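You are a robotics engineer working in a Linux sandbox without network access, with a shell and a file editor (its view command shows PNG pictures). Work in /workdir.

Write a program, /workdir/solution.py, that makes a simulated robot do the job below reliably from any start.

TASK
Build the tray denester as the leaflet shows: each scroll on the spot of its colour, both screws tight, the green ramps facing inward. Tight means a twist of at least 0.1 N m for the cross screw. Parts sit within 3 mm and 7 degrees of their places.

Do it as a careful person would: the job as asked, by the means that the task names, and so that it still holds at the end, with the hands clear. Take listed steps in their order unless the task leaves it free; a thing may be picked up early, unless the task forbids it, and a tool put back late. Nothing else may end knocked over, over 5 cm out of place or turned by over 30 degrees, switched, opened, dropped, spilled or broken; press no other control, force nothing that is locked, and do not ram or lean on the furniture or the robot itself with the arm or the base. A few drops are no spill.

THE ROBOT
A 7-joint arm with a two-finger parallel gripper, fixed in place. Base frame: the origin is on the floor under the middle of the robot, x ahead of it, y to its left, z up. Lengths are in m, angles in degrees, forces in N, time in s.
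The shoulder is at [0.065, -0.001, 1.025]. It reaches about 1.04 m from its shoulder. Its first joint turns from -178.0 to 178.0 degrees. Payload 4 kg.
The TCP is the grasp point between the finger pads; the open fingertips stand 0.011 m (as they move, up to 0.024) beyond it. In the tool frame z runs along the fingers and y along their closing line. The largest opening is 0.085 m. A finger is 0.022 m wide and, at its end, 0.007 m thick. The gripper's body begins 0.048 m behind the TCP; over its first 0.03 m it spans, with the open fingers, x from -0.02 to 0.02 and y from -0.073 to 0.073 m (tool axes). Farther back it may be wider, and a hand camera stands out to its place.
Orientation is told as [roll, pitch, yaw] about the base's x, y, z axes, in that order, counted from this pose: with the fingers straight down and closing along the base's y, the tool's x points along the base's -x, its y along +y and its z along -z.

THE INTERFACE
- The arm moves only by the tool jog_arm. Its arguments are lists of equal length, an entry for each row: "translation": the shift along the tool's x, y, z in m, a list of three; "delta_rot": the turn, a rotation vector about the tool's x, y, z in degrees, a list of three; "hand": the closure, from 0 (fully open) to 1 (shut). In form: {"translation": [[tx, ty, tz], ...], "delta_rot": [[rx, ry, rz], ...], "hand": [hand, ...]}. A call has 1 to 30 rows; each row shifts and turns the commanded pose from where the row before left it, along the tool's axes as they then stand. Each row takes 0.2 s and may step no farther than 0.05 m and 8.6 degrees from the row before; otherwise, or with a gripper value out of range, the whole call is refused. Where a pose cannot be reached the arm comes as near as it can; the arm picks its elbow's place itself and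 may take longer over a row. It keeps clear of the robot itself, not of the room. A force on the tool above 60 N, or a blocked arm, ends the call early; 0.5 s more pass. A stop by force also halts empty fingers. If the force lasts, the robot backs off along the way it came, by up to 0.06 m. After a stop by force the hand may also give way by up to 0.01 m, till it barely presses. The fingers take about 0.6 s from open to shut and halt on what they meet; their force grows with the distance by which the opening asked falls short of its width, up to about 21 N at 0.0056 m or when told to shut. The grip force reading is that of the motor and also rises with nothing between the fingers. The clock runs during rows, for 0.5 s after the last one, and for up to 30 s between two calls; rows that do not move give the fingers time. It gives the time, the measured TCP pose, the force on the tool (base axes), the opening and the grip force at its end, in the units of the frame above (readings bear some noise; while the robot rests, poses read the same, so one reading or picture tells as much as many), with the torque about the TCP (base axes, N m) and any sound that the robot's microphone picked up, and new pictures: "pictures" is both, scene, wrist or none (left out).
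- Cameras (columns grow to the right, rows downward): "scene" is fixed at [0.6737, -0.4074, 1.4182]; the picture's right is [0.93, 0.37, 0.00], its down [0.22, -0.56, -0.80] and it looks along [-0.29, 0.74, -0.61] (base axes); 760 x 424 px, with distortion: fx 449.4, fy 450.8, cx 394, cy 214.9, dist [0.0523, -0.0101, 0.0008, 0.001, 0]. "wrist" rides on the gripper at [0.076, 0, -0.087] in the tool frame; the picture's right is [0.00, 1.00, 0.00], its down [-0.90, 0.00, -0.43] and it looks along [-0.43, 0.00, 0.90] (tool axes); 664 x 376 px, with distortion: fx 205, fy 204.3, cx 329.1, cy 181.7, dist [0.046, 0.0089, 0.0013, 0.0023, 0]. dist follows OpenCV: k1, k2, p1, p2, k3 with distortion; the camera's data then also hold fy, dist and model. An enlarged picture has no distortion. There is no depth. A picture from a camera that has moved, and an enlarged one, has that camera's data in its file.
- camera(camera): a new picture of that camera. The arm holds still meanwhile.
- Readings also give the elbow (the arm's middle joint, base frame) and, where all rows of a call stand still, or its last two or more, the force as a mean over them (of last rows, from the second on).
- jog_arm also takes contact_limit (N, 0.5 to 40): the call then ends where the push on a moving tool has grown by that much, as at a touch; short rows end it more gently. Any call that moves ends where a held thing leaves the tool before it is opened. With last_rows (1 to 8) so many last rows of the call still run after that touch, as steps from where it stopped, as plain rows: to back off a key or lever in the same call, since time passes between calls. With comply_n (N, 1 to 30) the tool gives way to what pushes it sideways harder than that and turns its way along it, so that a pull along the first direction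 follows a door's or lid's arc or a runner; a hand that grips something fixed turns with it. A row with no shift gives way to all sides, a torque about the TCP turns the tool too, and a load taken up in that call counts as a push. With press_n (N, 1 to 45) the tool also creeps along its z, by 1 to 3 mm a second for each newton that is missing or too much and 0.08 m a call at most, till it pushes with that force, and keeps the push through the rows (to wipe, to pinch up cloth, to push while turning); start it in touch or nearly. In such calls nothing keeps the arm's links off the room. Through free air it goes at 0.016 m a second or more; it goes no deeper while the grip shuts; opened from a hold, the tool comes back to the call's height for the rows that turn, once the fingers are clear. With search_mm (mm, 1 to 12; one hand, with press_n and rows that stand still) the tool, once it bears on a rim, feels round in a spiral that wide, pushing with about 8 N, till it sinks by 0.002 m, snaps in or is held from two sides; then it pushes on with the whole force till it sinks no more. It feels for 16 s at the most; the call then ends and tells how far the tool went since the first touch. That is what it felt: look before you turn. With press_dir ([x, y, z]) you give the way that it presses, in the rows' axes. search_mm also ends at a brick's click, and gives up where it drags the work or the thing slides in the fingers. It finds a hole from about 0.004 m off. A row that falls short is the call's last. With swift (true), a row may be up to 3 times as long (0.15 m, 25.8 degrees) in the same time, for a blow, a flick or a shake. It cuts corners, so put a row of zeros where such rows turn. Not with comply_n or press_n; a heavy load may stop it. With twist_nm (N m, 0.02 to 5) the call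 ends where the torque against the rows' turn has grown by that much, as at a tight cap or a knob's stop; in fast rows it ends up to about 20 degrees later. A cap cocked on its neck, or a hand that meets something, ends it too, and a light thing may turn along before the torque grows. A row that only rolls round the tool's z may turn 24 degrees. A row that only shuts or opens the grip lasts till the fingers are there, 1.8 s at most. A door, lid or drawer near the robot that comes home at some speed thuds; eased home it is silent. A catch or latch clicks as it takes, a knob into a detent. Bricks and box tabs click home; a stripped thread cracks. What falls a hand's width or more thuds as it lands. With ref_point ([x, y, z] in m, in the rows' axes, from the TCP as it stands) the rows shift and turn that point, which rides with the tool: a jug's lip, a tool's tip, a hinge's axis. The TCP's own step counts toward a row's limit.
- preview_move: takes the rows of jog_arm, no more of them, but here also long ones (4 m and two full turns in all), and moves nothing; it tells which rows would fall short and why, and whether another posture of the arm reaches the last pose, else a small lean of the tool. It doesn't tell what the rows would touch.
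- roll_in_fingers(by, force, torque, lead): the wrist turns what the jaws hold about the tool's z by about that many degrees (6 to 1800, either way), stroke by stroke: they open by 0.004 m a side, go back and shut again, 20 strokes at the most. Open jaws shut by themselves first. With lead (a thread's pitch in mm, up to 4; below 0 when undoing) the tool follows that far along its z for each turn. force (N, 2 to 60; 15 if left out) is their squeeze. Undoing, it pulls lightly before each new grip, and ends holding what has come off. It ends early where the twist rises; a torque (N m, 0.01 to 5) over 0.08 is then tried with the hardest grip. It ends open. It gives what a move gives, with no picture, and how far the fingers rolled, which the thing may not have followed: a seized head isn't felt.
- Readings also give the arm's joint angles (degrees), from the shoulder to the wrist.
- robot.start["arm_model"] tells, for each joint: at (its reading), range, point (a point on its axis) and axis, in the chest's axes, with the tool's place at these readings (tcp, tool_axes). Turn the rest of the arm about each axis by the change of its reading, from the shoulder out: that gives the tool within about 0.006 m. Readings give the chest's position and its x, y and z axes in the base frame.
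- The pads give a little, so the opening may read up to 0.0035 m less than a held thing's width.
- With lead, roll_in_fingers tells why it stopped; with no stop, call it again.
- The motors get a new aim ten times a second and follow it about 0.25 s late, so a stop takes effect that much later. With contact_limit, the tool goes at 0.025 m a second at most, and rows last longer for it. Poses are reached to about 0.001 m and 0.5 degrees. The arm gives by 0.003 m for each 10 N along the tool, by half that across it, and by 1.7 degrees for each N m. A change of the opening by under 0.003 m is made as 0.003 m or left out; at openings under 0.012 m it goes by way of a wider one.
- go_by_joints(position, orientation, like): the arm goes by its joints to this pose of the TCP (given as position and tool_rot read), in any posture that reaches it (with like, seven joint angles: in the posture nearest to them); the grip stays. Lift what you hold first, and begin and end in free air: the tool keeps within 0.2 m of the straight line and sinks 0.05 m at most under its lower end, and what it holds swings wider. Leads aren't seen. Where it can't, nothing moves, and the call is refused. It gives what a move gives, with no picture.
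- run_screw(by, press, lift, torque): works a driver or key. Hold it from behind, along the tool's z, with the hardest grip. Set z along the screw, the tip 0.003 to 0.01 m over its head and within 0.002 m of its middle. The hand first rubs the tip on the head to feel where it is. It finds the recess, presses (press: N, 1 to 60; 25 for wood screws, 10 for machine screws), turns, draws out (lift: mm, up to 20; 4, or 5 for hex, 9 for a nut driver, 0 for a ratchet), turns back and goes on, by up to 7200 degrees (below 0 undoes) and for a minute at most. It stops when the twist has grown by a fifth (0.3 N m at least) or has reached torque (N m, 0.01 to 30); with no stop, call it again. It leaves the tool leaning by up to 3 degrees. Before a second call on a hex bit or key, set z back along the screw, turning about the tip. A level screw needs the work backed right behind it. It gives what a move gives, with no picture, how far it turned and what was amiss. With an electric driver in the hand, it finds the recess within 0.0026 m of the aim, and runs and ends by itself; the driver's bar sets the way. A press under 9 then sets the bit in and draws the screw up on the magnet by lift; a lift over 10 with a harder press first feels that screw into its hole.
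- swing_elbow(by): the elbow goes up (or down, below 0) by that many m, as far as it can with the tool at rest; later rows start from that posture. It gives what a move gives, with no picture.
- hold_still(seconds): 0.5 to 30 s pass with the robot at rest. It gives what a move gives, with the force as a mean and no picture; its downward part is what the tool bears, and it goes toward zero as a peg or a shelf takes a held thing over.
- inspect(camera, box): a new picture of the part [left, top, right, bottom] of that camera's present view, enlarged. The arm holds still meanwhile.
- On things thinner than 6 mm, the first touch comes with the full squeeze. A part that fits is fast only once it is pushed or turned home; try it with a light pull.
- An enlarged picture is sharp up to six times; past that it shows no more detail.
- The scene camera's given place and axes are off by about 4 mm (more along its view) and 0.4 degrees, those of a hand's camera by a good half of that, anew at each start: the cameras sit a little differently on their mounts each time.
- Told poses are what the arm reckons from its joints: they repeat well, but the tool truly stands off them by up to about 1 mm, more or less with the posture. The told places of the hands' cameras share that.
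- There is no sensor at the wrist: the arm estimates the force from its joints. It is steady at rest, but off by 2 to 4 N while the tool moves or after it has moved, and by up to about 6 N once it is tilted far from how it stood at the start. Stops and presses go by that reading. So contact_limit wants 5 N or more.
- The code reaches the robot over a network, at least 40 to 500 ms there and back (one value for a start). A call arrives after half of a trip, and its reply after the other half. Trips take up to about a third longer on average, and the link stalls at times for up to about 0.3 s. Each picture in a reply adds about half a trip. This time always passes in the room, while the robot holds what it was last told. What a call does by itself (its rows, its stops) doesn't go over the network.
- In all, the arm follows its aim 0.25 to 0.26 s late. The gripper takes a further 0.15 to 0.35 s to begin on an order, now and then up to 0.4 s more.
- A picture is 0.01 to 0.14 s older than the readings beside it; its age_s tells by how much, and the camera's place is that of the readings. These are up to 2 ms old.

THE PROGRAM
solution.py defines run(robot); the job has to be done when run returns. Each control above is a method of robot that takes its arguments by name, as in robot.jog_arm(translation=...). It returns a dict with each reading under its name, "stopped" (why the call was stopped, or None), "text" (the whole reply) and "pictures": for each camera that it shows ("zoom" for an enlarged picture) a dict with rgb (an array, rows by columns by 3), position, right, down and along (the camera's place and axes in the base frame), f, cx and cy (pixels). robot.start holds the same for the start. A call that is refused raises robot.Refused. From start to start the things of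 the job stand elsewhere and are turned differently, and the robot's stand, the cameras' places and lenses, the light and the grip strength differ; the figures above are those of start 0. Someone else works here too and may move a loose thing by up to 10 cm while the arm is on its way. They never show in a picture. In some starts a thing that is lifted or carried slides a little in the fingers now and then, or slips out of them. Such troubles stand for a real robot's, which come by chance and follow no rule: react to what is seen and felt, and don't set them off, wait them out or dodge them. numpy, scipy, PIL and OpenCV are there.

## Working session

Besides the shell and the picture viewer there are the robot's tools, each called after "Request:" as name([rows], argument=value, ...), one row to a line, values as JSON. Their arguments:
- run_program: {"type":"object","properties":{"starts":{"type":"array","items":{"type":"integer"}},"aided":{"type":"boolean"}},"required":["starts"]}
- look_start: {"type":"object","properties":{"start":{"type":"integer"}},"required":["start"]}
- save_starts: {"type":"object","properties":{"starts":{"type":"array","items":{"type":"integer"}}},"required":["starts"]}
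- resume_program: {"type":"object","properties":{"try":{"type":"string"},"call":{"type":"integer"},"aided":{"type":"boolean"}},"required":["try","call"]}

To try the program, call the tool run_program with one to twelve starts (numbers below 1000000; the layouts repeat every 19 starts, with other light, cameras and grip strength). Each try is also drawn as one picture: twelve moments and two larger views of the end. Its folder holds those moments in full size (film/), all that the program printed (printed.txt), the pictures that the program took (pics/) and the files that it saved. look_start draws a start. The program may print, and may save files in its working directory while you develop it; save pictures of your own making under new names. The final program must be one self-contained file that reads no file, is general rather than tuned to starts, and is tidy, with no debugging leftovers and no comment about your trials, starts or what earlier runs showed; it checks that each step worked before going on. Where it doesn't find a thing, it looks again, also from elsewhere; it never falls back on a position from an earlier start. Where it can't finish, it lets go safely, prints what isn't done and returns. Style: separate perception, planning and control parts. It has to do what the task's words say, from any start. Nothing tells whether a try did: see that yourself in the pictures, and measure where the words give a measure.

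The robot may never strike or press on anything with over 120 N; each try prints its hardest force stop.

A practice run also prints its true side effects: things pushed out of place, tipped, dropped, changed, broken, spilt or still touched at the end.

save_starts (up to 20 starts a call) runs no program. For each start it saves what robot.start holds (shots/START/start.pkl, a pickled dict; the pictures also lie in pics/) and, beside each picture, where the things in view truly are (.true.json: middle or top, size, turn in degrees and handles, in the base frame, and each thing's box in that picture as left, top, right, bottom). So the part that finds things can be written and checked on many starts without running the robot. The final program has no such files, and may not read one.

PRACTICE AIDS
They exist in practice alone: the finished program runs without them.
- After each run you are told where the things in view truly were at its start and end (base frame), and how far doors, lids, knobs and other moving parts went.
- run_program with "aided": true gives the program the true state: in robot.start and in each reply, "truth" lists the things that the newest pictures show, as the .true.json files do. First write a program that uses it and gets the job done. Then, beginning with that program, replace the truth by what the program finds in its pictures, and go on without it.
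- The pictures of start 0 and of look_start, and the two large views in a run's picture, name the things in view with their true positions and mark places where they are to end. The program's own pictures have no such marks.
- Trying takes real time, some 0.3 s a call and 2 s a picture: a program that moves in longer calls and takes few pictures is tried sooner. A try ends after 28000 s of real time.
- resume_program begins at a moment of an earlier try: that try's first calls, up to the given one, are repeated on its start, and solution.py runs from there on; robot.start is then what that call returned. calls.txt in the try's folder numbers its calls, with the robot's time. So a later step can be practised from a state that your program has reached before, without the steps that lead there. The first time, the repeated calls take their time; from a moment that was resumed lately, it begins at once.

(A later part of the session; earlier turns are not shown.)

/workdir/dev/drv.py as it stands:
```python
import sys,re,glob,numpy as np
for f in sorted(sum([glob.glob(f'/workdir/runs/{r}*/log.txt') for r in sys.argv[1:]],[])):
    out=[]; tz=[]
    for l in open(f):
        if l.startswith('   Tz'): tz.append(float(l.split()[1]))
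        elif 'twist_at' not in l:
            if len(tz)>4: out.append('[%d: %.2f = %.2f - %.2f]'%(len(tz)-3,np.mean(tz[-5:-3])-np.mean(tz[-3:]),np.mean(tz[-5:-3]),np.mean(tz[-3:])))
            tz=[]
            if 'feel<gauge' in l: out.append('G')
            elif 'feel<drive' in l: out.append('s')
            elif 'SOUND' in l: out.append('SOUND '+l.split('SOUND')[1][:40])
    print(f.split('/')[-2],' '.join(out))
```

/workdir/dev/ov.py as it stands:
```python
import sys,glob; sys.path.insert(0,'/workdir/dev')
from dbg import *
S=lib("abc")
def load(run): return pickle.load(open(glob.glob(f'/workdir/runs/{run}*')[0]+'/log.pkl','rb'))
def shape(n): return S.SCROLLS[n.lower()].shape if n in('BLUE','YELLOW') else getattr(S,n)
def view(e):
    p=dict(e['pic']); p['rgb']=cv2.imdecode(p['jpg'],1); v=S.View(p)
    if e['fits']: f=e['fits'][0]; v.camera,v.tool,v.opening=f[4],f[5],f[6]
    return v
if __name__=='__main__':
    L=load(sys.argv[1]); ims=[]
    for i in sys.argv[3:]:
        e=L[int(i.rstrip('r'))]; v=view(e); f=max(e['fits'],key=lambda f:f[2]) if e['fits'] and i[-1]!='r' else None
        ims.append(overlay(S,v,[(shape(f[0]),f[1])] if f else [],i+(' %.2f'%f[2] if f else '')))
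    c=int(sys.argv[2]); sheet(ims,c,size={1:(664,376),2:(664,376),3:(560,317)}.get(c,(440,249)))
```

Request:
run_program(starts=[101,94,103,104,105,106,107,108,109,110,111,112], aided=true)

```text
start 101: the program ran to its end; ended at 1574 s after 568 calls; force stops 0; side effects: none; picture: runs/038_start101/film.png
truly, at the start (base frame, m): blue scroll middle [0.022, 0.592, 0.784], turned -44.0 degrees; blue scroll middle [0.165, 0.455, 0.784], turned -44.0 degrees; yellow scroll middle [0.07, 0.547, 0.784], turned -44.0 degrees; yellow scroll middle [0.118, 0.501, 0.784], turned -44.0 degrees; guide rod middle [0.071, 0.643, 0.813], turned -44.0 degrees; guide rod middle [0.119, 0.597, 0.813], turned -44.0 degrees; guide rod middle [0.166, 0.551, 0.813], turned -44.0 degrees; guide rod middle [0.214, 0.506, 0.813], turned -44.0 degrees; bearing bar middle [0.48, 0.193, 0.772], turned -50.0 degrees; end guide middle [0.594, 0.166, 0.795], turned -50.0 degrees; bearing bar middle [0.569, 0.087, 0.772], turned -50.0 degrees; end guide middle [0.64, 0.113, 0.795], turned -50.0 degrees; top frame middle [0.237, 0.701, 0.757], turned -17.0 degrees; cross screw middle [0.514, 0.262, 0.771], turned -50.0 degrees; cross screw middle [0.549, 0.22, 0.771], turned -50.0 degrees; parts board middle [0.118, 0.549, 0.75], turned -44.0 degrees
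truly, at the end (base frame, m): blue scroll middle [0.347, 0.418, 0.794], turned -44.0 degrees; blue scroll middle [0.494, 0.452, 0.794], turned -45.0 degrees; yellow scroll middle [0.403, 0.361, 0.794], turned -45.0 degrees; yellow scroll middle [0.438, 0.509, 0.794], turned -45.0 degrees; guide rod middle [0.326, 0.453, 0.841], turned -45.0 degrees; guide rod middle [0.439, 0.34, 0.841], turned -45.0 degrees; guide rod middle [0.402, 0.53, 0.841], turned -45.0 degrees; guide rod middle [0.516, 0.416, 0.841], turned -45.0 degrees; bearing bar middle [0.466, 0.48, 0.81], turned 134.0 degrees; end guide middle [0.364, 0.491, 0.805], turned 135.0 degrees; bearing bar middle [0.374, 0.39, 0.81], turned 133.0 degrees; end guide middle [0.478, 0.378, 0.805], turned -45.0 degrees; top frame middle [0.421, 0.435, 0.899], turned -45.0 degrees; cross screw middle [0.466, 0.48, 0.809], turned 97.0 degrees; cross screw middle [0.375, 0.39, 0.809], turned 79.0 degrees; cross screwdriver middle [0.642, 0.363, 0.755], turned 123.0 degrees
The yellow scroll: it isn't where it was.
real 1544 s, robot 1574 s, placed 15, pictures 144

start 94: the program ran to its end; ended at 1538 s after 555 calls; force stops 0; side effects: none; picture: runs/038_start94/film.png
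truly, at the start (base frame, m): blue scroll middle [0.095, 0.636, 0.784], turned -51.0 degrees; blue scroll middle [0.22, 0.483, 0.784], turned -51.0 degrees; yellow scroll middle [0.136, 0.585, 0.784], turned -51.0 degrees; yellow scroll middle [0.178, 0.534, 0.784], turned -51.0 degrees; guide rod middle [0.149, 0.68, 0.813], turned -51.0 degrees; guide rod middle [0.191, 0.629, 0.813], turned -51.0 degrees; guide rod middle [0.232, 0.578, 0.813], turned -51.0 degrees; guide rod middle [0.274, 0.527, 0.813], turned -51.0 degrees; bearing bar middle [0.576, 0.137, 0.772], turned -33.0 degrees; end guide middle [0.693, 0.144, 0.795], turned -33.0 degrees; bearing bar middle [0.691, 0.061, 0.772], turned -33.0 degrees; end guide middle [0.751, 0.105, 0.795], turned -33.0 degrees; top frame middle [0.335, 0.728, 0.757], turned -56.0 degrees; cross screw middle [0.634, 0.182, 0.771], turned -33.0 degrees; parts board middle [0.184, 0.581, 0.75], turned -51.0 degrees
truly, at the end (base frame, m): blue scroll middle [0.418, 0.418, 0.794], turned -45.0 degrees; blue scroll middle [0.565, 0.452, 0.794], turned -45.0 degrees; yellow scroll middle [0.474, 0.362, 0.794], turned -45.0 degrees; yellow scroll middle [0.508, 0.509, 0.794], turned -45.0 degrees; guide rod middle [0.397, 0.453, 0.841], turned -45.0 degrees; guide rod middle [0.51, 0.34, 0.841], turned -45.0 degrees; guide rod middle [0.473, 0.53, 0.84], turned -45.0 degrees; guide rod middle [0.586, 0.417, 0.841], turned -45.0 degrees; bearing bar middle [0.536, 0.481, 0.81], turned 134.0 degrees; end guide middle [0.435, 0.492, 0.805], turned 135.0 degrees; bearing bar middle [0.445, 0.391, 0.81], turned 134.0 degrees; end guide middle [0.548, 0.378, 0.805], turned -45.0 degrees; top frame middle [0.491, 0.435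, 0.899], turned 135.0 degrees; cross screw middle [0.446, 0.39, 0.809], turned 140.0 degrees; leaflet middle [0.768, 0.534, 0.873], turned -52.0 degrees; parts board middle [0.184, 0.581, 0.75], turned -51.0 degrees
The driver: it has slid in the fingers.
real 1494 s, robot 1538 s, placed 15, pictures 141

start 103: the program ran to its end; ended at 1403 s after 564 calls; force stops 0; side effects: none; picture: runs/038_start103/film.png
truly, at the start (base frame, m): blue scroll middle [0.177, 0.508, 0.784], turned -40.0 degrees; blue scroll middle [0.329, 0.382, 0.784], turned -40.0 degrees; yellow scroll middle [0.228, 0.466, 0.784], turned -40.0 degrees; yellow scroll middle [0.279, 0.424, 0.784], turned -40.0 degrees; guide rod middle [0.221, 0.562, 0.813], turned -40.0 degrees; guide rod middle [0.272, 0.52, 0.813], turned -40.0 degrees; guide rod middle [0.323, 0.478, 0.813], turned -40.0 degrees; guide rod middle [0.374, 0.436, 0.813], turned -40.0 degrees; bearing bar middle [0.632, 0.069, 0.772], turned -39.0 degrees; end guide middle [0.749, 0.064, 0.795], turned -39.0 degrees; bearing bar middle [0.739, -0.018, 0.772], turned -39.0 degrees; end guide middle [0.804, 0.02, 0.795], turned -39.0 degrees; top frame middle [0.377, 0.627, 0.757], turned -35.0 degrees; cross screw middle [0.653, 0.143, 0.771], turned -39.0 degrees; parts board middle [0.708, 0.053, 0.758], turned -39.0 degrees
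truly, at the end (base frame, m): blue scroll middle [0.488, 0.347, 0.794], turned -44.0 degrees; blue scroll middle [0.636, 0.381, 0.794], turned -45.0 degrees; yellow scroll middle [0.545, 0.291, 0.794], turned -45.0 degrees; yellow scroll middle [0.58, 0.438, 0.794], turned -45.0 degrees; guide rod middle [0.467, 0.382, 0.841], turned -45.0 degrees; guide rod middle [0.581, 0.269, 0.841], turned -46.0 degrees; guide rod middle [0.544, 0.459, 0.841], turned -45.0 degrees; guide rod middle [0.657, 0.346, 0.84], turned -90.0 degrees; bearing bar middle [0.609, 0.409, 0.81], turned -46.0 degrees; end guide middle [0.506, 0.421, 0.805], turned 135.0 degrees; bearing bar middle [0.517, 0.319, 0.81], turned -46.0 degrees; end guide middle [0.619, 0.308, 0.805], turned -45.0 degrees; top frame middle [0.562, 0.364, 0.899], turned 135.0 degrees; cross screw middle [0.517, 0.319, 0.809], turned 130.0 degrees; leaflet middle [0.771, 0.56, 0.873], turned -53.0 degrees; parts board middle [0.275, 0.472, 0.75], turned -40.0 degrees
real 1450 s, robot 1402 s, placed 15, pictures 138

start 104: the program ran to its end; ended at 1308 s after 544 calls; force stops 0; side effects: none; picture: runs/038_start104/film.png
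truly, at the start (base frame, m): blue scroll middle [0.089, 0.509, 0.784], turned -53.0 degrees; blue scroll middle [0.207, 0.35, 0.784], turned -53.0 degrees; yellow scroll middle [0.128, 0.456, 0.784], turned -53.0 degrees; yellow scroll middle [0.168, 0.403, 0.784], turned -53.0 degrees; guide rod middle [0.145, 0.551, 0.813], turned -53.0 degrees; guide rod middle [0.184, 0.498, 0.813], turned -53.0 degrees; guide rod middle [0.224, 0.445, 0.813], turned -53.0 degrees; guide rod middle [0.263, 0.392, 0.813], turned -53.0 degrees; bearing bar middle [0.523, 0.028, 0.772], turned -43.0 degrees; end guide middle [0.64, 0.015, 0.795], turned -43.0 degrees; bearing bar middle [0.624, -0.066, 0.772], turned -43.0 degrees; end guide middle [0.691, -0.033, 0.795], turned -43.0 degrees; top frame middle [0.347, 0.642, 0.757], turned -76.0 degrees; parts board middle [0.176, 0.451, 0.75], turned -53.0 degrees; hoop rest middle [0.347, 0.642, 0.746], turned -76.0 degrees
truly, at the end (base frame, m): blue scroll middle [0.382, 0.312, 0.794], turned -45.0 degrees; blue scroll middle [0.53, 0.346, 0.794], turned -45.0 degrees; yellow scroll middle [0.439, 0.256, 0.794], turned -45.0 degrees; yellow scroll middle [0.473, 0.402, 0.794], turned -45.0 degrees; guide rod middle [0.361, 0.347, 0.841], turned -45.0 degrees; guide rod middle [0.474, 0.234, 0.841], turned -45.0 degrees; guide rod middle [0.438, 0.424, 0.841], turned -45.0 degrees; guide rod middle [0.551, 0.31, 0.841], turned -45.0 degrees; bearing bar middle [0.502, 0.374, 0.81], turned -46.0 degrees; end guide middle [0.399, 0.386, 0.805], turned 135.0 degrees; bearing bar middle [0.41, 0.284, 0.81], turned -45.0 degrees; end guide middle [0.513, 0.272, 0.805], turned -45.0 degrees; top frame middle [0.456, 0.329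, 0.899], turned 135.0 degrees; cross screw middle [0.411, 0.284, 0.809], turned 123.0 degrees; leaflet middle [0.725, 0.505, 0.873], turned -48.0 degrees; parts board middle [0.176, 0.451, 0.75], turned -53.0 degrees
real 1293 s, robot 1308 s, placed 15, pictures 138

start 105: the program ran to its end; ended at 1470 s after 570 calls; force stops 0; side effects: none; picture: runs/038_start105/film.png
truly, at the start (base frame, m): blue scroll middle [0.026, 0.517, 0.784], turned -44.0 degrees; blue scroll middle [0.169, 0.38, 0.784], turned -44.0 degrees; yellow scroll middle [0.074, 0.471, 0.784], turned -44.0 degrees; yellow scroll middle [0.121, 0.425, 0.784], turned -44.0 degrees; guide rod middle [0.074, 0.567, 0.813], turned -44.0 degrees; guide rod middle [0.122, 0.521, 0.813], turned -44.0 degrees; guide rod middle [0.17, 0.476, 0.813], turned -44.0 degrees; guide rod middle [0.217, 0.43, 0.813], turned -44.0 degrees; bearing bar middle [0.56, 0.041, 0.772], turned -52.0 degrees; end guide middle [0.673, 0.01, 0.795], turned -52.0 degrees; bearing bar middle [0.645, -0.068, 0.772], turned -52.0 degrees; end guide middle [0.716, -0.046, 0.795], turned -52.0 degrees; top frame middle [0.283, 0.596, 0.757], turned -68.0 degrees; parts board middle [0.122, 0.473, 0.75], turned -44.0 degrees; hoop rest middle [0.283, 0.596, 0.746], turned -68.0 degrees
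truly, at the end (base frame, m): blue scroll middle [0.382, 0.312, 0.794], turned -45.0 degrees; blue scroll middle [0.53, 0.346, 0.794], turned -45.0 degrees; yellow scroll middle [0.439, 0.255, 0.794], turned -45.0 degrees; yellow scroll middle [0.474, 0.402, 0.794], turned -46.0 degrees; guide rod middle [0.361, 0.347, 0.841], turned -45.0 degrees; guide rod middle [0.474, 0.234, 0.841], turned -45.0 degrees; guide rod middle [0.438, 0.423, 0.841], turned -45.0 degrees; guide rod middle [0.551, 0.31, 0.841], turned -45.0 degrees; bearing bar middle [0.502, 0.374, 0.81], turned -46.0 degrees; end guide middle [0.4, 0.386, 0.805], turned 135.0 degrees; bearing bar middle [0.411, 0.283, 0.81], turned -45.0 degrees; end guide middle [0.513, 0.273, 0.805], turned -45.0 degrees; top frame middle [0.456, 0.329, 0.899], turned 135.0 degrees; cross screw middle [0.411, 0.284, 0.809], turned 136.0 degrees; leaflet middle [0.656, 0.551, 0.873], turned -39.0 degrees; hoop rest middle [0.283, 0.596, 0.746], turned -68.0 degrees
The yellow scroll: it isn't where it was.
real 1464 s, robot 1470 s, placed 15, pictures 149

start 106: the program ran to its end; ended at 1697 s after 599 calls; force stops 0; side effects: none; picture: runs/038_start106/film.png
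truly, at the start (base frame, m): blue scroll middle [0.133, 0.593, 0.784], turned -52.0 degrees; blue scroll middle [0.255, 0.436, 0.784], turned -52.0 degrees; yellow scroll middle [0.174, 0.541, 0.784], turned -52.0 degrees; yellow scroll middle [0.214, 0.488, 0.784], turned -52.0 degrees; guide rod middle [0.188, 0.636, 0.813], turned -52.0 degrees; guide rod middle [0.229, 0.583, 0.813], turned -52.0 degrees; guide rod middle [0.269, 0.531, 0.813], turned -52.0 degrees; guide rod middle [0.31, 0.479, 0.813], turned -52.0 degrees; bearing bar middle [0.611, 0.135, 0.772], turned -49.0 degrees; end guide middle [0.726, 0.111, 0.795], turned -49.0 degrees; bearing bar middle [0.703, 0.031, 0.772], turned -49.0 degrees; end guide middle [0.772, 0.058, 0.795], turned -49.0 degrees; top frame middle [0.484, 0.714, 0.757], turned -14.0 degrees; cross screw middle [0.643, 0.204, 0.771], turned -49.0 degrees; cross screw middle [0.68, 0.163, 0.771], turned -49.0 degrees; parts board middle [0.683, 0.106, 0.758], turned -49.0 degrees
truly, at the end (base frame, m): blue scroll middle [0.453, 0.383, 0.794], turned -45.0 degrees; blue scroll middle [0.601, 0.416, 0.794], turned -45.0 degrees; yellow scroll middle [0.51, 0.326, 0.794], turned -45.0 degrees; yellow scroll middle [0.544, 0.473, 0.794], turned -45.0 degrees; guide rod middle [0.432, 0.418, 0.841], turned -45.0 degrees; guide rod middle [0.545, 0.305, 0.841], turned -45.0 degrees; guide rod middle [0.508, 0.494, 0.841], turned -45.0 degrees; guide rod middle [0.622, 0.381, 0.841], turned -45.0 degrees; bearing bar middle [0.572, 0.444, 0.81], turned -46.0 degrees; end guide middle [0.471, 0.456, 0.805], turned 135.0 degrees; bearing bar middle [0.482, 0.354, 0.81], turned -45.0 degrees; end guide middle [0.583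, 0.343, 0.805], turned -45.0 degrees; top frame middle [0.527, 0.399, 0.899], turned -45.0 degrees; cross screw middle [0.482, 0.354, 0.809], turned 127.0 degrees; leaflet middle [0.78, 0.481, 0.873], turned -66.0 degrees; parts board middle [0.222, 0.536, 0.75], turned -52.0 degrees
real 1618 s, robot 1696 s, placed 15, pictures 148

start 107: the program ran to its end; ended at 1515 s after 563 calls; force stops 0; side effects: none; picture: runs/038_start107/film.png
truly, at the start (base frame, m): blue scroll middle [0.035, 0.621, 0.784], turned -45.0 degrees; blue scroll middle [0.174, 0.48, 0.784], turned -45.0 degrees; yellow scroll middle [0.081, 0.574, 0.784], turned -45.0 degrees; yellow scroll middle [0.128, 0.527, 0.784], turned -45.0 degrees; guide rod middle [0.085, 0.67, 0.813], turned -45.0 degrees; guide rod middle [0.131, 0.623, 0.813], turned -45.0 degrees; guide rod middle [0.177, 0.576, 0.813], turned -45.0 degrees; guide rod middle [0.224, 0.529, 0.813], turned -45.0 degrees; bearing bar middle [0.526, 0.15, 0.772], turned -42.0 degrees; end guide middle [0.643, 0.14, 0.795], turned -42.0 degrees; bearing bar middle [0.63, 0.059, 0.772], turned -42.0 degrees; end guide middle [0.696, 0.094, 0.795], turned -42.0 degrees; top frame middle [0.317, 0.706, 0.757], turned -46.0 degrees; cross screw middle [0.55, 0.223, 0.771], turned -42.0 degrees; cross screw middle [0.591, 0.187, 0.771], turned -42.0 degrees; parts board middle [0.129, 0.575, 0.75], turned -45.0 degrees
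truly, at the end (base frame, m): blue scroll middle [0.347, 0.418, 0.794], turned -45.0 degrees; blue scroll middle [0.494, 0.452, 0.794], turned -45.0 degrees; yellow scroll middle [0.403, 0.361, 0.795], turned -45.0 degrees; yellow scroll middle [0.438, 0.509, 0.794], turned -44.0 degrees; guide rod middle [0.326, 0.453, 0.841], turned -45.0 degrees; guide rod middle [0.439, 0.34, 0.84], turned -45.0 degrees; guide rod middle [0.402, 0.53, 0.841], turned -45.0 degrees; guide rod middle [0.515, 0.417, 0.841], turned -45.0 degrees; bearing bar middle [0.466, 0.48, 0.81], turned 134.0 degrees; end guide middle [0.364, 0.491, 0.805], turned 135.0 degrees; bearing bar middle [0.375, 0.389, 0.81], turned 133.0 degrees; end guide middle [0.477, 0.378, 0.805], turned -45.0 degrees; top frame middle [0.421, 0.435, 0.899], turned -45.0 degrees; cross screw middle [0.466, 0.48, 0.809], turned 122.0 degrees; cross screw middle [0.375, 0.39, 0.809], turned 122.0 degrees; leaflet middle [0.694, 0.541, 0.873], turned -42.0 degrees
real 1430 s, robot 1515 s, placed 15, pictures 141

start 108: the program ran to its end; ended at 1565 s after 557 calls; force stops 0; side effects: none; picture: runs/038_start108/film.png
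truly, at the start (base frame, m): blue scroll middle [0.113, 0.544, 0.784], turned -44.0 degrees; blue scroll middle [0.255, 0.406, 0.784], turned -44.0 degrees; yellow scroll middle [0.16, 0.498, 0.784], turned -44.0 degrees; yellow scroll middle [0.208, 0.452, 0.784], turned -44.0 degrees; guide rod middle [0.162, 0.594, 0.813], turned -44.0 degrees; guide rod middle [0.209, 0.548, 0.813], turned -44.0 degrees; guide rod middle [0.256, 0.502, 0.813], turned -44.0 degrees; guide rod middle [0.304, 0.456, 0.813], turned -44.0 degrees; bearing bar middle [0.544, 0.095, 0.772], turned -50.0 degrees; end guide middle [0.658, 0.068, 0.795], turned -50.0 degrees; bearing bar middle [0.632, -0.011, 0.772], turned -50.0 degrees; end guide middle [0.703, 0.014, 0.795], turned -50.0 degrees; top frame middle [0.375, 0.627, 0.757], turned -44.0 degrees; cross screw middle [0.577, 0.163, 0.771], turned -50.0 degrees; cross screw middle [0.613, 0.121, 0.771], turned -50.0 degrees; parts board middle [0.208, 0.5, 0.75], turned -44.0 degrees
truly, at the end (base frame, m): blue scroll middle [0.419, 0.348, 0.794], turned -45.0 degrees; blue scroll middle [0.565, 0.382, 0.794], turned -45.0 degrees; yellow scroll middle [0.475, 0.291, 0.794], turned -44.0 degrees; yellow scroll middle [0.509, 0.438, 0.794], turned -45.0 degrees; guide rod middle [0.397, 0.383, 0.841], turned -45.0 degrees; guide rod middle [0.51, 0.269, 0.841], turned -45.0 degrees; guide rod middle [0.473, 0.459, 0.841], turned -45.0 degrees; guide rod middle [0.586, 0.346, 0.841], turned -45.0 degrees; bearing bar middle [0.537, 0.41, 0.81], turned -45.0 degrees; end guide middle [0.435, 0.421, 0.805], turned 135.0 degrees; bearing bar middle [0.447, 0.319, 0.81], turned -46.0 degrees; end guide middle [0.548,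 0.307, 0.805], turned -45.0 degrees; top frame middle [0.491, 0.364, 0.899], turned 135.0 degrees; cross screw middle [0.446, 0.319, 0.809], turned 134.0 degrees; cross screwdriver middle [0.694, 0.188, 0.755], turned 131.0 degrees; hoop rest middle [0.376, 0.627, 0.746], turned -44.0 degrees
real 1491 s, robot 1565 s, placed 15, pictures 139

start 109: the program ran to its end; ended at 1351 s after 565 calls; force stops 0; side effects: none; picture: runs/038_start109/film.png
truly, at the start (base frame, m): blue scroll middle [0.012, 0.61, 0.784], turned -41.0 degrees; blue scroll middle [0.161, 0.48, 0.784], turned -41.0 degrees; yellow scroll middle [0.062, 0.567, 0.784], turned -41.0 degrees; yellow scroll middle [0.111, 0.523, 0.784], turned -41.0 degrees; guide rod middle [0.058, 0.663, 0.813], turned -41.0 degrees; guide rod middle [0.108, 0.619, 0.813], turned -41.0 degrees; guide rod middle [0.157, 0.576, 0.813], turned -41.0 degrees; guide rod middle [0.207, 0.532, 0.813], turned -41.0 degrees; bearing bar middle [0.498, 0.127, 0.772], turned -45.0 degrees; end guide middle [0.613, 0.109, 0.795], turned -45.0 degrees; bearing bar middle [0.595, 0.029, 0.772], turned -45.0 degrees; end guide middle [0.663, 0.06, 0.795], turned -45.0 degrees; top frame middle [0.258, 0.702, 0.757], turned -38.0 degrees; cross screw middle [0.525, 0.198, 0.771], turned -45.0 degrees; cross screw middle [0.564, 0.159, 0.771], turned -45.0 degrees; parts board middle [0.109, 0.571, 0.75], turned -41.0 degrees
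truly, at the end (base frame, m): blue scroll middle [0.347, 0.418, 0.794], turned -45.0 degrees; blue scroll middle [0.494, 0.452, 0.794], turned -43.0 degrees; yellow scroll middle [0.403, 0.361, 0.794], turned -45.0 degrees; yellow scroll middle [0.438, 0.509, 0.794], turned -44.0 degrees; guide rod middle [0.326, 0.453, 0.841], turned -45.0 degrees; guide rod middle [0.439, 0.34, 0.841], turned -45.0 degrees; guide rod middle [0.402, 0.53, 0.841], turned -45.0 degrees; guide rod middle [0.516, 0.416, 0.841], turned -45.0 degrees; bearing bar middle [0.466, 0.48, 0.81], turned 134.0 degrees; end guide middle [0.364, 0.491, 0.805], turned 135.0 degrees; bearing bar middle [0.375, 0.391, 0.81], turned 134.0 degrees; end guide middle [0.477, 0.378, 0.805], turned -45.0 degrees; top frame middle [0.421, 0.435, 0.899], turned -45.0 degrees; cross screw middle [0.466, 0.48, 0.809], turned 79.0 degrees; cross screw middle [0.375, 0.39, 0.809], turned 141.0 degrees; leaflet middle [0.638, 0.59, 0.873], turned -49.0 degrees
real 1324 s, robot 1351 s, placed 15, pictures 138

start 110: the program ran to its end; ended at 1528 s after 594 calls; force stops 0; side effects: none; picture: runs/038_start110/film.png
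truly, at the start (base frame, m): blue scroll middle [0.068, 0.63, 0.784], turned -36.0 degrees; blue scroll middle [0.228, 0.513, 0.784], turned -36.0 degrees; yellow scroll middle [0.121, 0.591, 0.784], turned -36.0 degrees; yellow scroll middle [0.174, 0.552, 0.784], turned -36.0 degrees; guide rod middle [0.11, 0.687, 0.813], turned -36.0 degrees; guide rod middle [0.163, 0.647, 0.813], turned -36.0 degrees; guide rod middle [0.216, 0.608, 0.813], turned -36.0 degrees; guide rod middle [0.269, 0.569, 0.813], turned -36.0 degrees; bearing bar middle [0.567, 0.189, 0.772], turned -53.0 degrees; end guide middle [0.679, 0.156, 0.795], turned -53.0 degrees; bearing bar middle [0.65, 0.079, 0.772], turned -53.0 degrees; end guide middle [0.722, 0.1, 0.795], turned -53.0 degrees; top frame middle [0.338, 0.704, 0.757], turned -43.0 degrees; cross screw middle [0.637, 0.212, 0.771], turned -53.0 degrees; parts board middle [0.169, 0.6, 0.75], turned -36.0 degrees
truly, at the end (base frame, m): blue scroll middle [0.417, 0.418, 0.794], turned -45.0 degrees; blue scroll middle [0.565, 0.452, 0.794], turned -45.0 degrees; yellow scroll middle [0.474, 0.362, 0.794], turned -44.0 degrees; yellow scroll middle [0.508, 0.509, 0.794], turned -45.0 degrees; guide rod middle [0.397, 0.453, 0.841], turned -45.0 degrees; guide rod middle [0.51, 0.34, 0.841], turned -45.0 degrees; guide rod middle [0.473, 0.53, 0.841], turned -45.0 degrees; guide rod middle [0.586, 0.416, 0.841], turned -45.0 degrees; bearing bar middle [0.537, 0.48, 0.81], turned 134.0 degrees; end guide middle [0.435, 0.492, 0.805], turned 135.0 degrees; bearing bar middle [0.446, 0.39, 0.81], turned 134.0 degrees; end guide middle [0.548, 0.379, 0.805], turned -45.0 degrees; top frame middle [0.491, 0.435, 0.899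], turned -45.0 degrees; cross screw middle [0.537, 0.48, 0.809], turned 86.0 degrees; cross screw middle [0.446, 0.39, 0.809], turned 92.0 degrees; leaflet middle [0.733, 0.523, 0.873], turned -57.0 degrees
real 1454 s, robot 1527 s, placed 15, pictures 154

start 111: the program ran to its end; ended at 1700 s after 614 calls; force stops 0; side effects: none; picture: runs/038_start111/film.png
truly, at the start (base frame, m): blue scroll middle [0.07, 0.64, 0.784], turned -39.0 degrees; blue scroll middle [0.225, 0.516, 0.784], turned -39.0 degrees; yellow scroll middle [0.122, 0.599, 0.784], turned -39.0 degrees; yellow scroll middle [0.173, 0.557, 0.784], turned -39.0 degrees; guide rod middle [0.114, 0.695, 0.813], turned -39.0 degrees; guide rod middle [0.166, 0.653, 0.813], turned -39.0 degrees; guide rod middle [0.217, 0.612, 0.813], turned -39.0 degrees; guide rod middle [0.268, 0.571, 0.813], turned -39.0 degrees; bearing bar middle [0.532, 0.188, 0.772], turned -49.0 degrees; end guide middle [0.647, 0.164, 0.795], turned -49.0 degrees; bearing bar middle [0.623, 0.085, 0.772], turned -49.0 degrees; end guide middle [0.693, 0.111, 0.795], turned -49.0 degrees; top frame middle [0.331, 0.761, 0.757], turned -28.0 degrees; cross screw middle [0.601, 0.216, 0.771], turned -49.0 degrees; parts board middle [0.169, 0.605, 0.75], turned -39.0 degrees
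truly, at the end (base frame, m): blue scroll middle [0.383, 0.454, 0.794], turned -45.0 degrees; blue scroll middle [0.53, 0.488, 0.794], turned -45.0 degrees; yellow scroll middle [0.439, 0.397, 0.794], turned -45.0 degrees; yellow scroll middle [0.473, 0.544, 0.794], turned -45.0 degrees; guide rod middle [0.361, 0.489, 0.841], turned -44.0 degrees; guide rod middle [0.475, 0.375, 0.841], turned -45.0 degrees; guide rod middle [0.438, 0.565, 0.841], turned -45.0 degrees; guide rod middle [0.551, 0.452, 0.841], turned -45.0 degrees; bearing bar middle [0.501, 0.516, 0.81], turned 134.0 degrees; end guide middle [0.4, 0.526, 0.805], turned 135.0 degrees; bearing bar middle [0.41, 0.426, 0.81], turned 134.0 degrees; end guide middle [0.513, 0.414, 0.805], turned -45.0 degrees; top frame middle [0.456, 0.47, 0.899], turned -45.0 degrees; cross screw middle [0.411, 0.425, 0.809], turned 66.0 degrees; leaflet middle [0.69, 0.613, 0.873], turned -55.0 degrees; parts board middle [0.169, 0.605, 0.75], turned -39.0 degrees
The yellow scroll: it isn't where it was.
real 1755 s, robot 1700 s, placed 15, pictures 156

start 112: the program ran to its end; ended at 1448 s after 553 calls; force stops 0; side effects: none; picture: runs/038_start112/film.png
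truly, at the start (base frame, m): blue scroll middle [0.083, 0.569, 0.784], turned -44.0 degrees; blue scroll middle [0.227, 0.432, 0.784], turned -44.0 degrees; yellow scroll middle [0.131, 0.523, 0.784], turned -44.0 degrees; yellow scroll middle [0.179, 0.478, 0.784], turned -44.0 degrees; guide rod middle [0.132, 0.619, 0.813], turned -44.0 degrees; guide rod middle [0.179, 0.574, 0.813], turned -44.0 degrees; guide rod middle [0.227, 0.528, 0.813], turned -44.0 degrees; guide rod middle [0.275, 0.483, 0.813], turned -44.0 degrees; bearing bar middle [0.559, 0.077, 0.772], turned -49.0 degrees; end guide middle [0.674, 0.051, 0.795], turned -49.0 degrees; bearing bar middle [0.649, -0.028, 0.772], turned -49.0 degrees; end guide middle [0.719, -0.002, 0.795], turned -49.0 degrees; top frame middle [0.397, 0.665, 0.757], turned -15.0 degrees; parts board middle [0.179, 0.526, 0.75], turned -44.0 degrees
truly, at the end (base frame, m): blue scroll middle [0.418, 0.348, 0.794], turned -45.0 degrees; blue scroll middle [0.565, 0.381, 0.794], turned -45.0 degrees; yellow scroll middle [0.474, 0.291, 0.794], turned -45.0 degrees; yellow scroll middle [0.509, 0.438, 0.794], turned -45.0 degrees; guide rod middle [0.397, 0.383, 0.841], turned -45.0 degrees; guide rod middle [0.51, 0.269, 0.841], turned -45.0 degrees; guide rod middle [0.473, 0.459, 0.841], turned -45.0 degrees; guide rod middle [0.586, 0.346, 0.841], turned -45.0 degrees; bearing bar middle [0.538, 0.409, 0.81], turned -46.0 degrees; end guide middle [0.435, 0.421, 0.805], turned 135.0 degrees; bearing bar middle [0.446, 0.319, 0.81], turned -46.0 degrees; end guide middle [0.548, 0.308, 0.805], turned -45.0 degrees; top frame middle [0.491, 0.364, 0.899], turned -45.0 degrees; cross screw middle [0.537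, 0.409, 0.809], turned 128.0 degrees; cross screw middle [0.446, 0.319, 0.809], turned 125.0 degrees; leaflet middle [0.764, 0.47, 0.873], turned -47.0 degrees
real 1357 s, robot 1448 s, placed 15, pictures 139
```

```bash
cd /workdir; n=$(grep -n ">> The driver" runs/038_start94/log.txt | head -1 | cut -d: -f1); sed -n "$((n-22)),$((n+22))p" runs/038_start94/log.txt | cut -c1-220; python dev/drv.py 038
```

```text
366 t1029  drive<<genexpr> [447.9, 388.9, 993.1] [0.2, -0.2, 152.8] w32.0 F [0.7, 0.4, -0.9] j [54, 68, -33, 85, -49] STOP stopped in row 25: the torque grew by the amount asked; the commanded pose is now the measured on
367 t1030  twist_at<resistance [447.0, 389.7, 993.4] [0.2, 0.1, 152.8] w32.0 F [-0.7, 0.0, 6.2] j [54, 68, -32, 85, -49]   
   Tz -0.22
369 t1033  twist_at<resistance [447.1, 390.5, 993.1] [0.4, 0.3, 147.9] w32.0 F [-0.1, -0.1, 5.9] j [55, 67, -33, 85, -54]   
   Tz 0.15
371 t1035  twist_at<resistance [446.3, 390.5, 993.2] [0.2, 0.5, 141.9] w32.0 F [-0.7, -0.6, 6.9] j [56, 68, -34, 85, -59]   
   Tz 0.3
373 t1038  twist_at<resistance [446.8, 390.9, 993.2] [0.4, 0.5, 135.9] w32.0 F [-1.2, -0.7, 6.9] j [57, 67, -34, 86, -65]   
   Tz 0.42
375 t1040  twist_at<resistance [447.2, 389.7, 993.2] [0.3, 0.1, 137.7] w32.0 F [-0.6, -0.5, 7.3] j [56, 68, -34, 86, -63]   
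   Tz -0.14
377 t1043  twist_at<resistance [447.0, 389.6, 993.2] [0.2, 0.1, 139.9] w32.0 F [0.1, -0.1, 6.3] j [56, 68, -34, 85, -61]   
   Tz -0.09
379 t1046  twist_at<resistance [447.1, 390.1, 993.2] [0.3, 0.2, 141.8] w32.0 F [-0.2, -0.5, 6.9] j [55, 67, -34, 85, -59]   
   Tz -0.19
381 t1049  go<move [446.2, 389.9, 1003.1] [0.3, 0.2, 141.8] w32.0 F [0.8, 0.1, -1.5] j [57, 66, -34, 87, -59]   
382 t1055  go<swing [461.4, 469.2, 1003.7] [0.0, 0.1, -44.9] w32.0 F [1.8, 1.5, -0.8] j [17, 45, -12, 89, 91]   
383 t1057  go<move [461.0, 468.5, 947.0] [0.0, 0.0, -45.0] w32.0 F [0.3, 1.3, -0.8] j [16, 53, -12, 80, 92]   
384 t1059  go<move [447.3, 482.8, 949.2] [0.0, 0.0, -45.0] w32.0 F [0.1, 0.2, -2.0] j [18, 52, -13, 81, 91]   
385 t1065  swing_driver<use_driver [408.1, 521.7, 920.9] [-0.2, 60.5, -45.2] w32.0 F [-0.1, -1.3, -0.8] j [-7, 61, -52, 82, 121]   
386 t1067  go<move [407.7, 521.4, 983.1] [-0.2, 60.4, -45.2] w32.0 F [-0.3, -0.8, -0.6] j [-8, 58, -51, 85, 115]   
   held bring driver pic 90 sup 0.45 d [1.2, 0.9, -1.3, -0.0, 11.5, -0.2] at [437.2, 493.8, 822.1]
>> The driver: it has slid in the fingers.
   Tz -0.26
389 t1071  go<move [407.6, 521.7, 990.2] [-0.2, 60.4, -45.2] w32.0 F [0.1, -0.5, -0.3] j [-8, 58, -51, 86, 114]   
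   held bring driver pic 91 sup 0.52 d [0.2, 0.1, 0.4, 0.0, 0.0, 0.2] at [436.5, 494.1, 829.1]
391 t1084  bring<set_down [383.4, 465.1, 902.3] [-26.8, 47.2, -83.7] w32.0 F [0.3, 0.8, -1.3] j [-2, 81, -52, 72, 105]   
392 t1096  bring<set_down [602.1, 334.0, 841.3] [-34.7, 12.3, -140.1] w32.0 F [-0.3, 0.2, -0.7] j [16, 60, -52, 77, 51]   
393 t1107  bring<set_down [818.5, 240.6, 778.6] [-27.2, -6.7, 142.9] w32.0 F [-1.1, 0.9, 1.5] j [32, 32, -60, 67, -28]   
394 t1109  feel<set_down [818.6, 240.5, 778.3] [-27.2, -7.0, 142.5] w32.0 F [0.9, 1.2, 0.0] j [32, 32, -60, 67, -29] STOP stopped in row 4: the force on the tool changed by as much as was asked; the commanded pose now li
395 t1111  open_to<release [818.6, 240.3, 778.2] [-27.3, -7.0, 142.6] w41.1 F [0.6, 0.6, -0.6] j [32, 32, -60, 67, -29]   
396 t1113  go<move [813.0, 227.0, 805.5] [-27.3, -7.0, 142.6] w41.1 F [0.0, 1.0, -0.5] j [32, 36, -59, 68, -27]   
397 t1115  go<move [813.0, 226.8, 860.6] [-27.0, -7.3, 142.5] w41.1 F [1.0, 1.0, -0.5] j [32, 31, -57, 74, -32]   
   fit look_at DRIVER pic 92 sup 0.53 d [-3.5, -1.4, -0.1, -0.0, 0.1, 4.3] at [694.8, 343.5, 746.1]
== PART 8 end guide call 398
399 t1117  open_to<find [813.0, 227.1, 860.3] [-27.0, -7.3, 142.5] w53.2 F [0.7, 1.0, -0.1] j [32, 31, -57, 74, -32]   
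400 t1122  go<travel [628.8, 122.7, 983.4] [-0.3, -0.1, -168.0] w53.2 F [-0.1, 0.4, -0.2] j [42, 60, -28, 85, 17]   
401 t1123 swing_elbow lift_elbow<travel<stand_back [629.0, 122.8, 983.4] [-0.3, -0.1, -168.0] w53.2 F [1.1, 0.3, -0.1] j [23, 60, -15, 81, 9]   
   fit sight BOARD pic 93 sup 0.92 d [1.3, -0.9, -0.0, 0.0, -0.0, 0.4] at [653.4, 127.0, 739.9]
403 t1126  open_to<pick [628.9, 122.9, 983.3] [-0.3, -0.1, -168.0] w53.2 F [1.1, 0.3, 0.0] j [24, 60, -15, 81, 9]   
404 t1129  go<travel [697.8, 141.0, 889.9] [-0.1, -0.2, 146.5] w53.2 F [-0.1, 0.6, 0.6] j [30, 47, -25, 80, -34]   
   fit look_at GUIDE pic 94 sup 0.97 d [-0.0, -1.1, -0.4, 0.0, 0.0, 0.5] at [692.4, 142.8, 761.5]
406 t1131  go<move [696.3, 140.0, 855.1] [0.0, -0.2, 147.0] w53.2 F [0.9, 0.1, 0.9] j [29, 51, -25, 76, -32]   
407 t1135  feel<grasp [696.7, 139.7, 819.0] [0.0, -0.2, 147.0] w53.2 F [0.2, 1.6, -0.1] j [28, 53, -25, 71, -32]   
408 t1137  open_to<close_on [696.8, 139.7, 819.7] [0.0, -0.1, 147.0] w39.9 F [0.3, 1.5, -0.2] j [28, 53, -25, 71, -32]   
038_start101 G s s s G s s s [4: 0.46 = 0.43 - -0.03] G s s s G s s s [5: 0.62 = 0.73 - 0.12]
038_start103 G s s s G s s s G s [6: 0.64 = 0.67 - 0.03] G s s s G s s s [6: 0.49 = 0.58 - 0.09]
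038_start104 G s s s G s s s [3: 0.63 = 0.58 - -0.05] G s s s G s s [6: 0.63 = 0.67 - 0.04]
038_start105 G s s s G s s s [6: 0.84 = 0.85 - 0.01] G s s s G s s [3: 0.59 = 0.80 - 0.21]
038_start106 G s s [6: 0.04 = 0.00 - -0.04] s G s s s G s [6: 0.50 = 0.57 - 0.07] G s s s G s s s [4: 0.58 = 0.56 - -0.02]
038_start107 G s s s G s s s G s [6: 0.67 = 0.71 - 0.04] G s s s G s s [6: 0.64 = 0.59 - -0.04]
038_start108 G s s s G s s s G s [4: 0.40 = 0.44 - 0.03] G s s s G s s s [6: 0.48 = 0.55 - 0.07]
038_start109 G s s s G s [6: 0.18 = 0.04 - -0.14] s s G s [6: 0.44 = 0.51 - 0.07] G s s s G s s [3: 0.41 = 0.32 - -0.09]
038_start110 G s s s G s s s G s [5: 0.55 = 0.69 - 0.14] G s s s G s s s [4: 0.55 = 0.62 - 0.07]
038_start111 G s s s G s s s G s [5: 0.49 = 0.42 - -0.07] G s s s G s s s [6: 0.64 = 0.50 - -0.14]
038_start112 G s s s G s s s G s [6: 0.50 = 0.46 - -0.04] G s s s G s s [5: 0.64 = 0.55 - -0.09]
038_start94 G s s s G s s s [6: 0.56 = 0.46 - -0.10] G s s s G s s [4: 0.50 = 0.36 - -0.14]
```

```bash
cd /workdir && cat runs/037_start101/calls.txt | awk '{print $1,$2,$4}' | sed -n '50,190p' | tr '\n' ';' | cut -c1-3000; ls runs/037_start101/pics | head -150 | tr '\n' ' ' | cut -c1-1500; cat dev/pics.py
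```

```text
50 119.9 jog_arm;51 120.2 inspect;52 121.5 jog_arm;53 123.7 jog_arm;54 125.4 jog_arm;55 127.4 jog_arm;56 127.8 inspect;57 129.6 jog_arm;58 134.7 jog_arm;59 135.0 camera;60 137.0 jog_arm;61 141.6 jog_arm;62 141.9 inspect;63 143.5 jog_arm;64 146.8 jog_arm;65 148.7 jog_arm;66 150.0 jog_arm;67 150.3 inspect;68 160.2 jog_arm;69 160.6 inspect;70 163.2 jog_arm;71 163.6 inspect;72 174.3 jog_arm;73 174.6 inspect;74 176.9 jog_arm;75 179.2 jog_arm;76 181.0 jog_arm;77 183.0 jog_arm;78 183.3 inspect;79 185.3 jog_arm;80 189.9 jog_arm;81 190.3 camera;82 192.2 jog_arm;83 196.8 jog_arm;84 197.1 inspect;85 198.7 jog_arm;86 201.9 jog_arm;87 203.8 jog_arm;88 205.1 jog_arm;89 205.4 inspect;90 215.3 jog_arm;91 223.1 jog_arm;92 223.4 inspect;93 228.5 jog_arm;94 228.9 inspect;95 232.7 jog_arm;96 233.0 inspect;97 235.5 jog_arm;98 237.6 jog_arm;99 238.8 jog_arm;100 239.1 inspect;101 241.6 jog_arm;102 243.5 jog_arm;103 244.8 jog_arm;104 245.2 inspect;105 247.5 jog_arm;106 249.5 jog_arm;107 250.7 jog_arm;108 251.0 inspect;109 253.7 jog_arm;110 255.7 jog_arm;111 256.9 jog_arm;112 257.3 inspect;113 259.7 jog_arm;114 261.9 jog_arm;115 263.4 jog_arm;116 263.7 inspect;117 266.0 jog_arm;118 268.0 jog_arm;119 269.2 jog_arm;120 269.5 inspect;121 271.9 jog_arm;122 274.1 jog_arm;123 275.4 jog_arm;124 275.7 inspect;125 278.0 jog_arm;126 279.9 jog_arm;127 281.2 jog_arm;128 282.5 hold_still;129 283.8 jog_arm;130 284.2 inspect;131 298.1 jog_arm;132 298.4 inspect;133 306.1 jog_arm;134 308.1 jog_arm;135 310.0 jog_arm;136 312.1 jog_arm;137 313.7 jog_arm;138 318.4 jog_arm;139 318.7 camera;140 325.2 jog_arm;141 325.5 camera;142 331.5 jog_arm;143 331.8 inspect;144 337.1 jog_arm;145 337.4 inspect;146 342.7 jog_arm;147 343.0 inspect;148 377.5 jog_arm;149 381.8 jog_arm;150 382.1 inspect;151 387.3 jog_arm;152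 387.6 inspect;153 392.9 jog_arm;154 394.2 swing_elbow;155 394.5 inspect;156 421.1 jog_arm;157 425.5 jog_arm;158 429.7 jog_arm;159 430.1 inspect;160 431.7 jog_arm;161 434.9 jog_arm;162 436.9 jog_arm;163 438.1 jog_arm;164 438.5 inspect;165 455.0 jog_arm;166 455.3 inspect;167 459.0 jog_arm;168 459.3 inspect;169 462.0 jog_arm;170 462.3 inspect;171 463.7 jog_arm;172 465.6 jog_arm;173 466.8 jog_arm;174 467.1 inspect;175 468.4 jog_arm;176 470.2 jog_arm;177 471.5 jog_arm;178 471.8 inspect;179 473.1 jog_arm;180 474.9 jog_arm;181 476.1 jog_arm;182 476.5 inspect;183 478.0 jog_arm;184 479.8 jog_arm;185 481.0 jog_arm;186 481.4 inspect;187 482.7 jog_arm;188 484.5 jog_arm;189 485.7 jog_arm;190 486.1 inspect;
000_scene.json 000_scene.png 000_wrist.json 000_wrist.png 001_scene.json 001_scene.png 002_scene.json 002_scene.png 005_wrist.json 005_wrist.png 007_zoom.json 007_zoom.png 010_zoom.json 010_zoom.png 012_zoom.json 012_zoom.png 015_zoom.json 015_zoom.png 017_zoom.json 017_zoom.png 026_scene.json 026_scene.png 029_wrist.json 029_wrist.png 030_scene.json 030_scene.png 031_scene.json 031_scene.png 033_wrist.json 033_wrist.png 034_scene.json 034_scene.png 038_wrist.json 038_wrist.png 039_scene.json 039_scene.png 041_wrist.json 041_wrist.png 046_wrist.json 046_wrist.png 050_zoom.json 050_zoom.png 056_zoom.json 056_zoom.png 059_zoom.json 059_zoom.png 061_zoom.json 061_zoom.png 064_zoom.json 064_zoom.png 070_zoom.json 070_zoom.png 074_wrist.json 074_wrist.png 077_zoom.json 077_zoom.png 084_zoom.json 084_zoom.png 087_zoom.json 087_zoom.png 089_zoom.json 089_zoom.png 092_zoom.json 092_zoom.png 097_zoom.json 097_zoom.png 101_wrist.json 101_wrist.png 105_zoom.json 105_zoom.png 110_zoom.json 110_zoom.png 114_zoom.json 114_zoom.png 117_zoom.json 117_zoom.png 119_zoom.json 119_zoom.png 123_zoom.json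 123_zoom.png 128_zoom.json 128_zoom.png 132_zoom.json 132_zoom.png 137_zoom.json 137_zoom.png 141_zoom.json 141_zoom.png 146_zoom.json 146_zoom.png 150_zoom.json 150_zoom.png 157_zoom.json 157_zoom.png 159_zoom.json 159_zoom.png 167_wrist.json 167_wrist.png 170_wrist.json 170_wrist.png 172_zoom.json 172_zoom.png 174_zoom.json 174_zoom.png 177_zoom.json 177_zoom.png 181_zoom.json 181_zoom.png 183_
"""pics.py COLS run:idx[r] ... -> /tmp/m.png"""
import sys; sys.path.insert(0,'/workdir/dev')
from ov import *
ims=[]; C={}
for a in sys.argv[2:]:
    run,i=a.split(':')
    if '_' not in run: run='031_start'+run
    if run not in C: C[run]=load(run)
    e=C[run][int(i.rstrip('r'))]; v=view(e); f=max(e['fits'][:2],key=lambda f:f[2]) if e['fits'] and i[-1]!='r' else None
    ims.append(overlay(S,v,[(shape(f[0]),f[1])] if f and f[0] else [],a+(' %.2f'%f[2] if f else '')))
    for t in e['truth'] or []:
        if e['fits'] and np.linalg.norm(1000*np.array(t['centre'])-1000*np.array(e['position']))<60: print(a,t['name'],t['centre'],t.get('size'),'tcp',e['position'])
c=int(sys.argv[1]); sheet(ims,c,size={1:(664,376),2:(664,376),3:(560,317)}.get(c,(440,249)))
```

```bash
cd /workdir && ls runs/037_start101/pics | grep png | sed -n '20,70p' | tr '\n' ' '; python - <<'E'
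import cv2,glob,numpy as np
fs=sorted(glob.glob('/workdir/runs/037_start101/pics/*.png'))
fs=[f for f in fs if 101<=int(f.split('/')[-1][:3])<=190][:16]
ims=[]
for f in fs:
    im=cv2.resize(cv2.imread(f),(440,249)); cv2.putText(im,f.split('/')[-1],(5,15),0,0.5,(255,0,255),1); ims.append(im)
while len(ims)%4: ims.append(ims[0]*0)
cv2.imwrite('/tmp/m.png',np.vstack([np.hstack(ims[i:i+4]) for i in range(0,len(ims),4)]))
E
```

```text
046_wrist.png 050_zoom.png 056_zoom.png 059_zoom.png 061_zoom.png 064_zoom.png 070_zoom.png 074_wrist.png 077_zoom.png 084_zoom.png 087_zoom.png 089_zoom.png 092_zoom.png 097_zoom.png 101_wrist.png 105_zoom.png 110_zoom.png 114_zoom.png 117_zoom.png 119_zoom.png 123_zoom.png 128_zoom.png 132_zoom.png 137_zoom.png 141_zoom.png 146_zoom.png 150_zoom.png 157_zoom.png 159_zoom.png 167_wrist.png 170_wrist.png 172_zoom.png 174_zoom.png 177_zoom.png 181_zoom.png 183_zoom.png 186_zoom.png 191_zoom.png 196_zoom.png 199_zoom.png 201_zoom.png 203_zoom.png 207_zoom.png 211_zoom.png 215_zoom.png 220_zoom.png 224_zoom.png 229_zoom.png 232_wrist.png 237_zoom.png 242_zoom.png 
```

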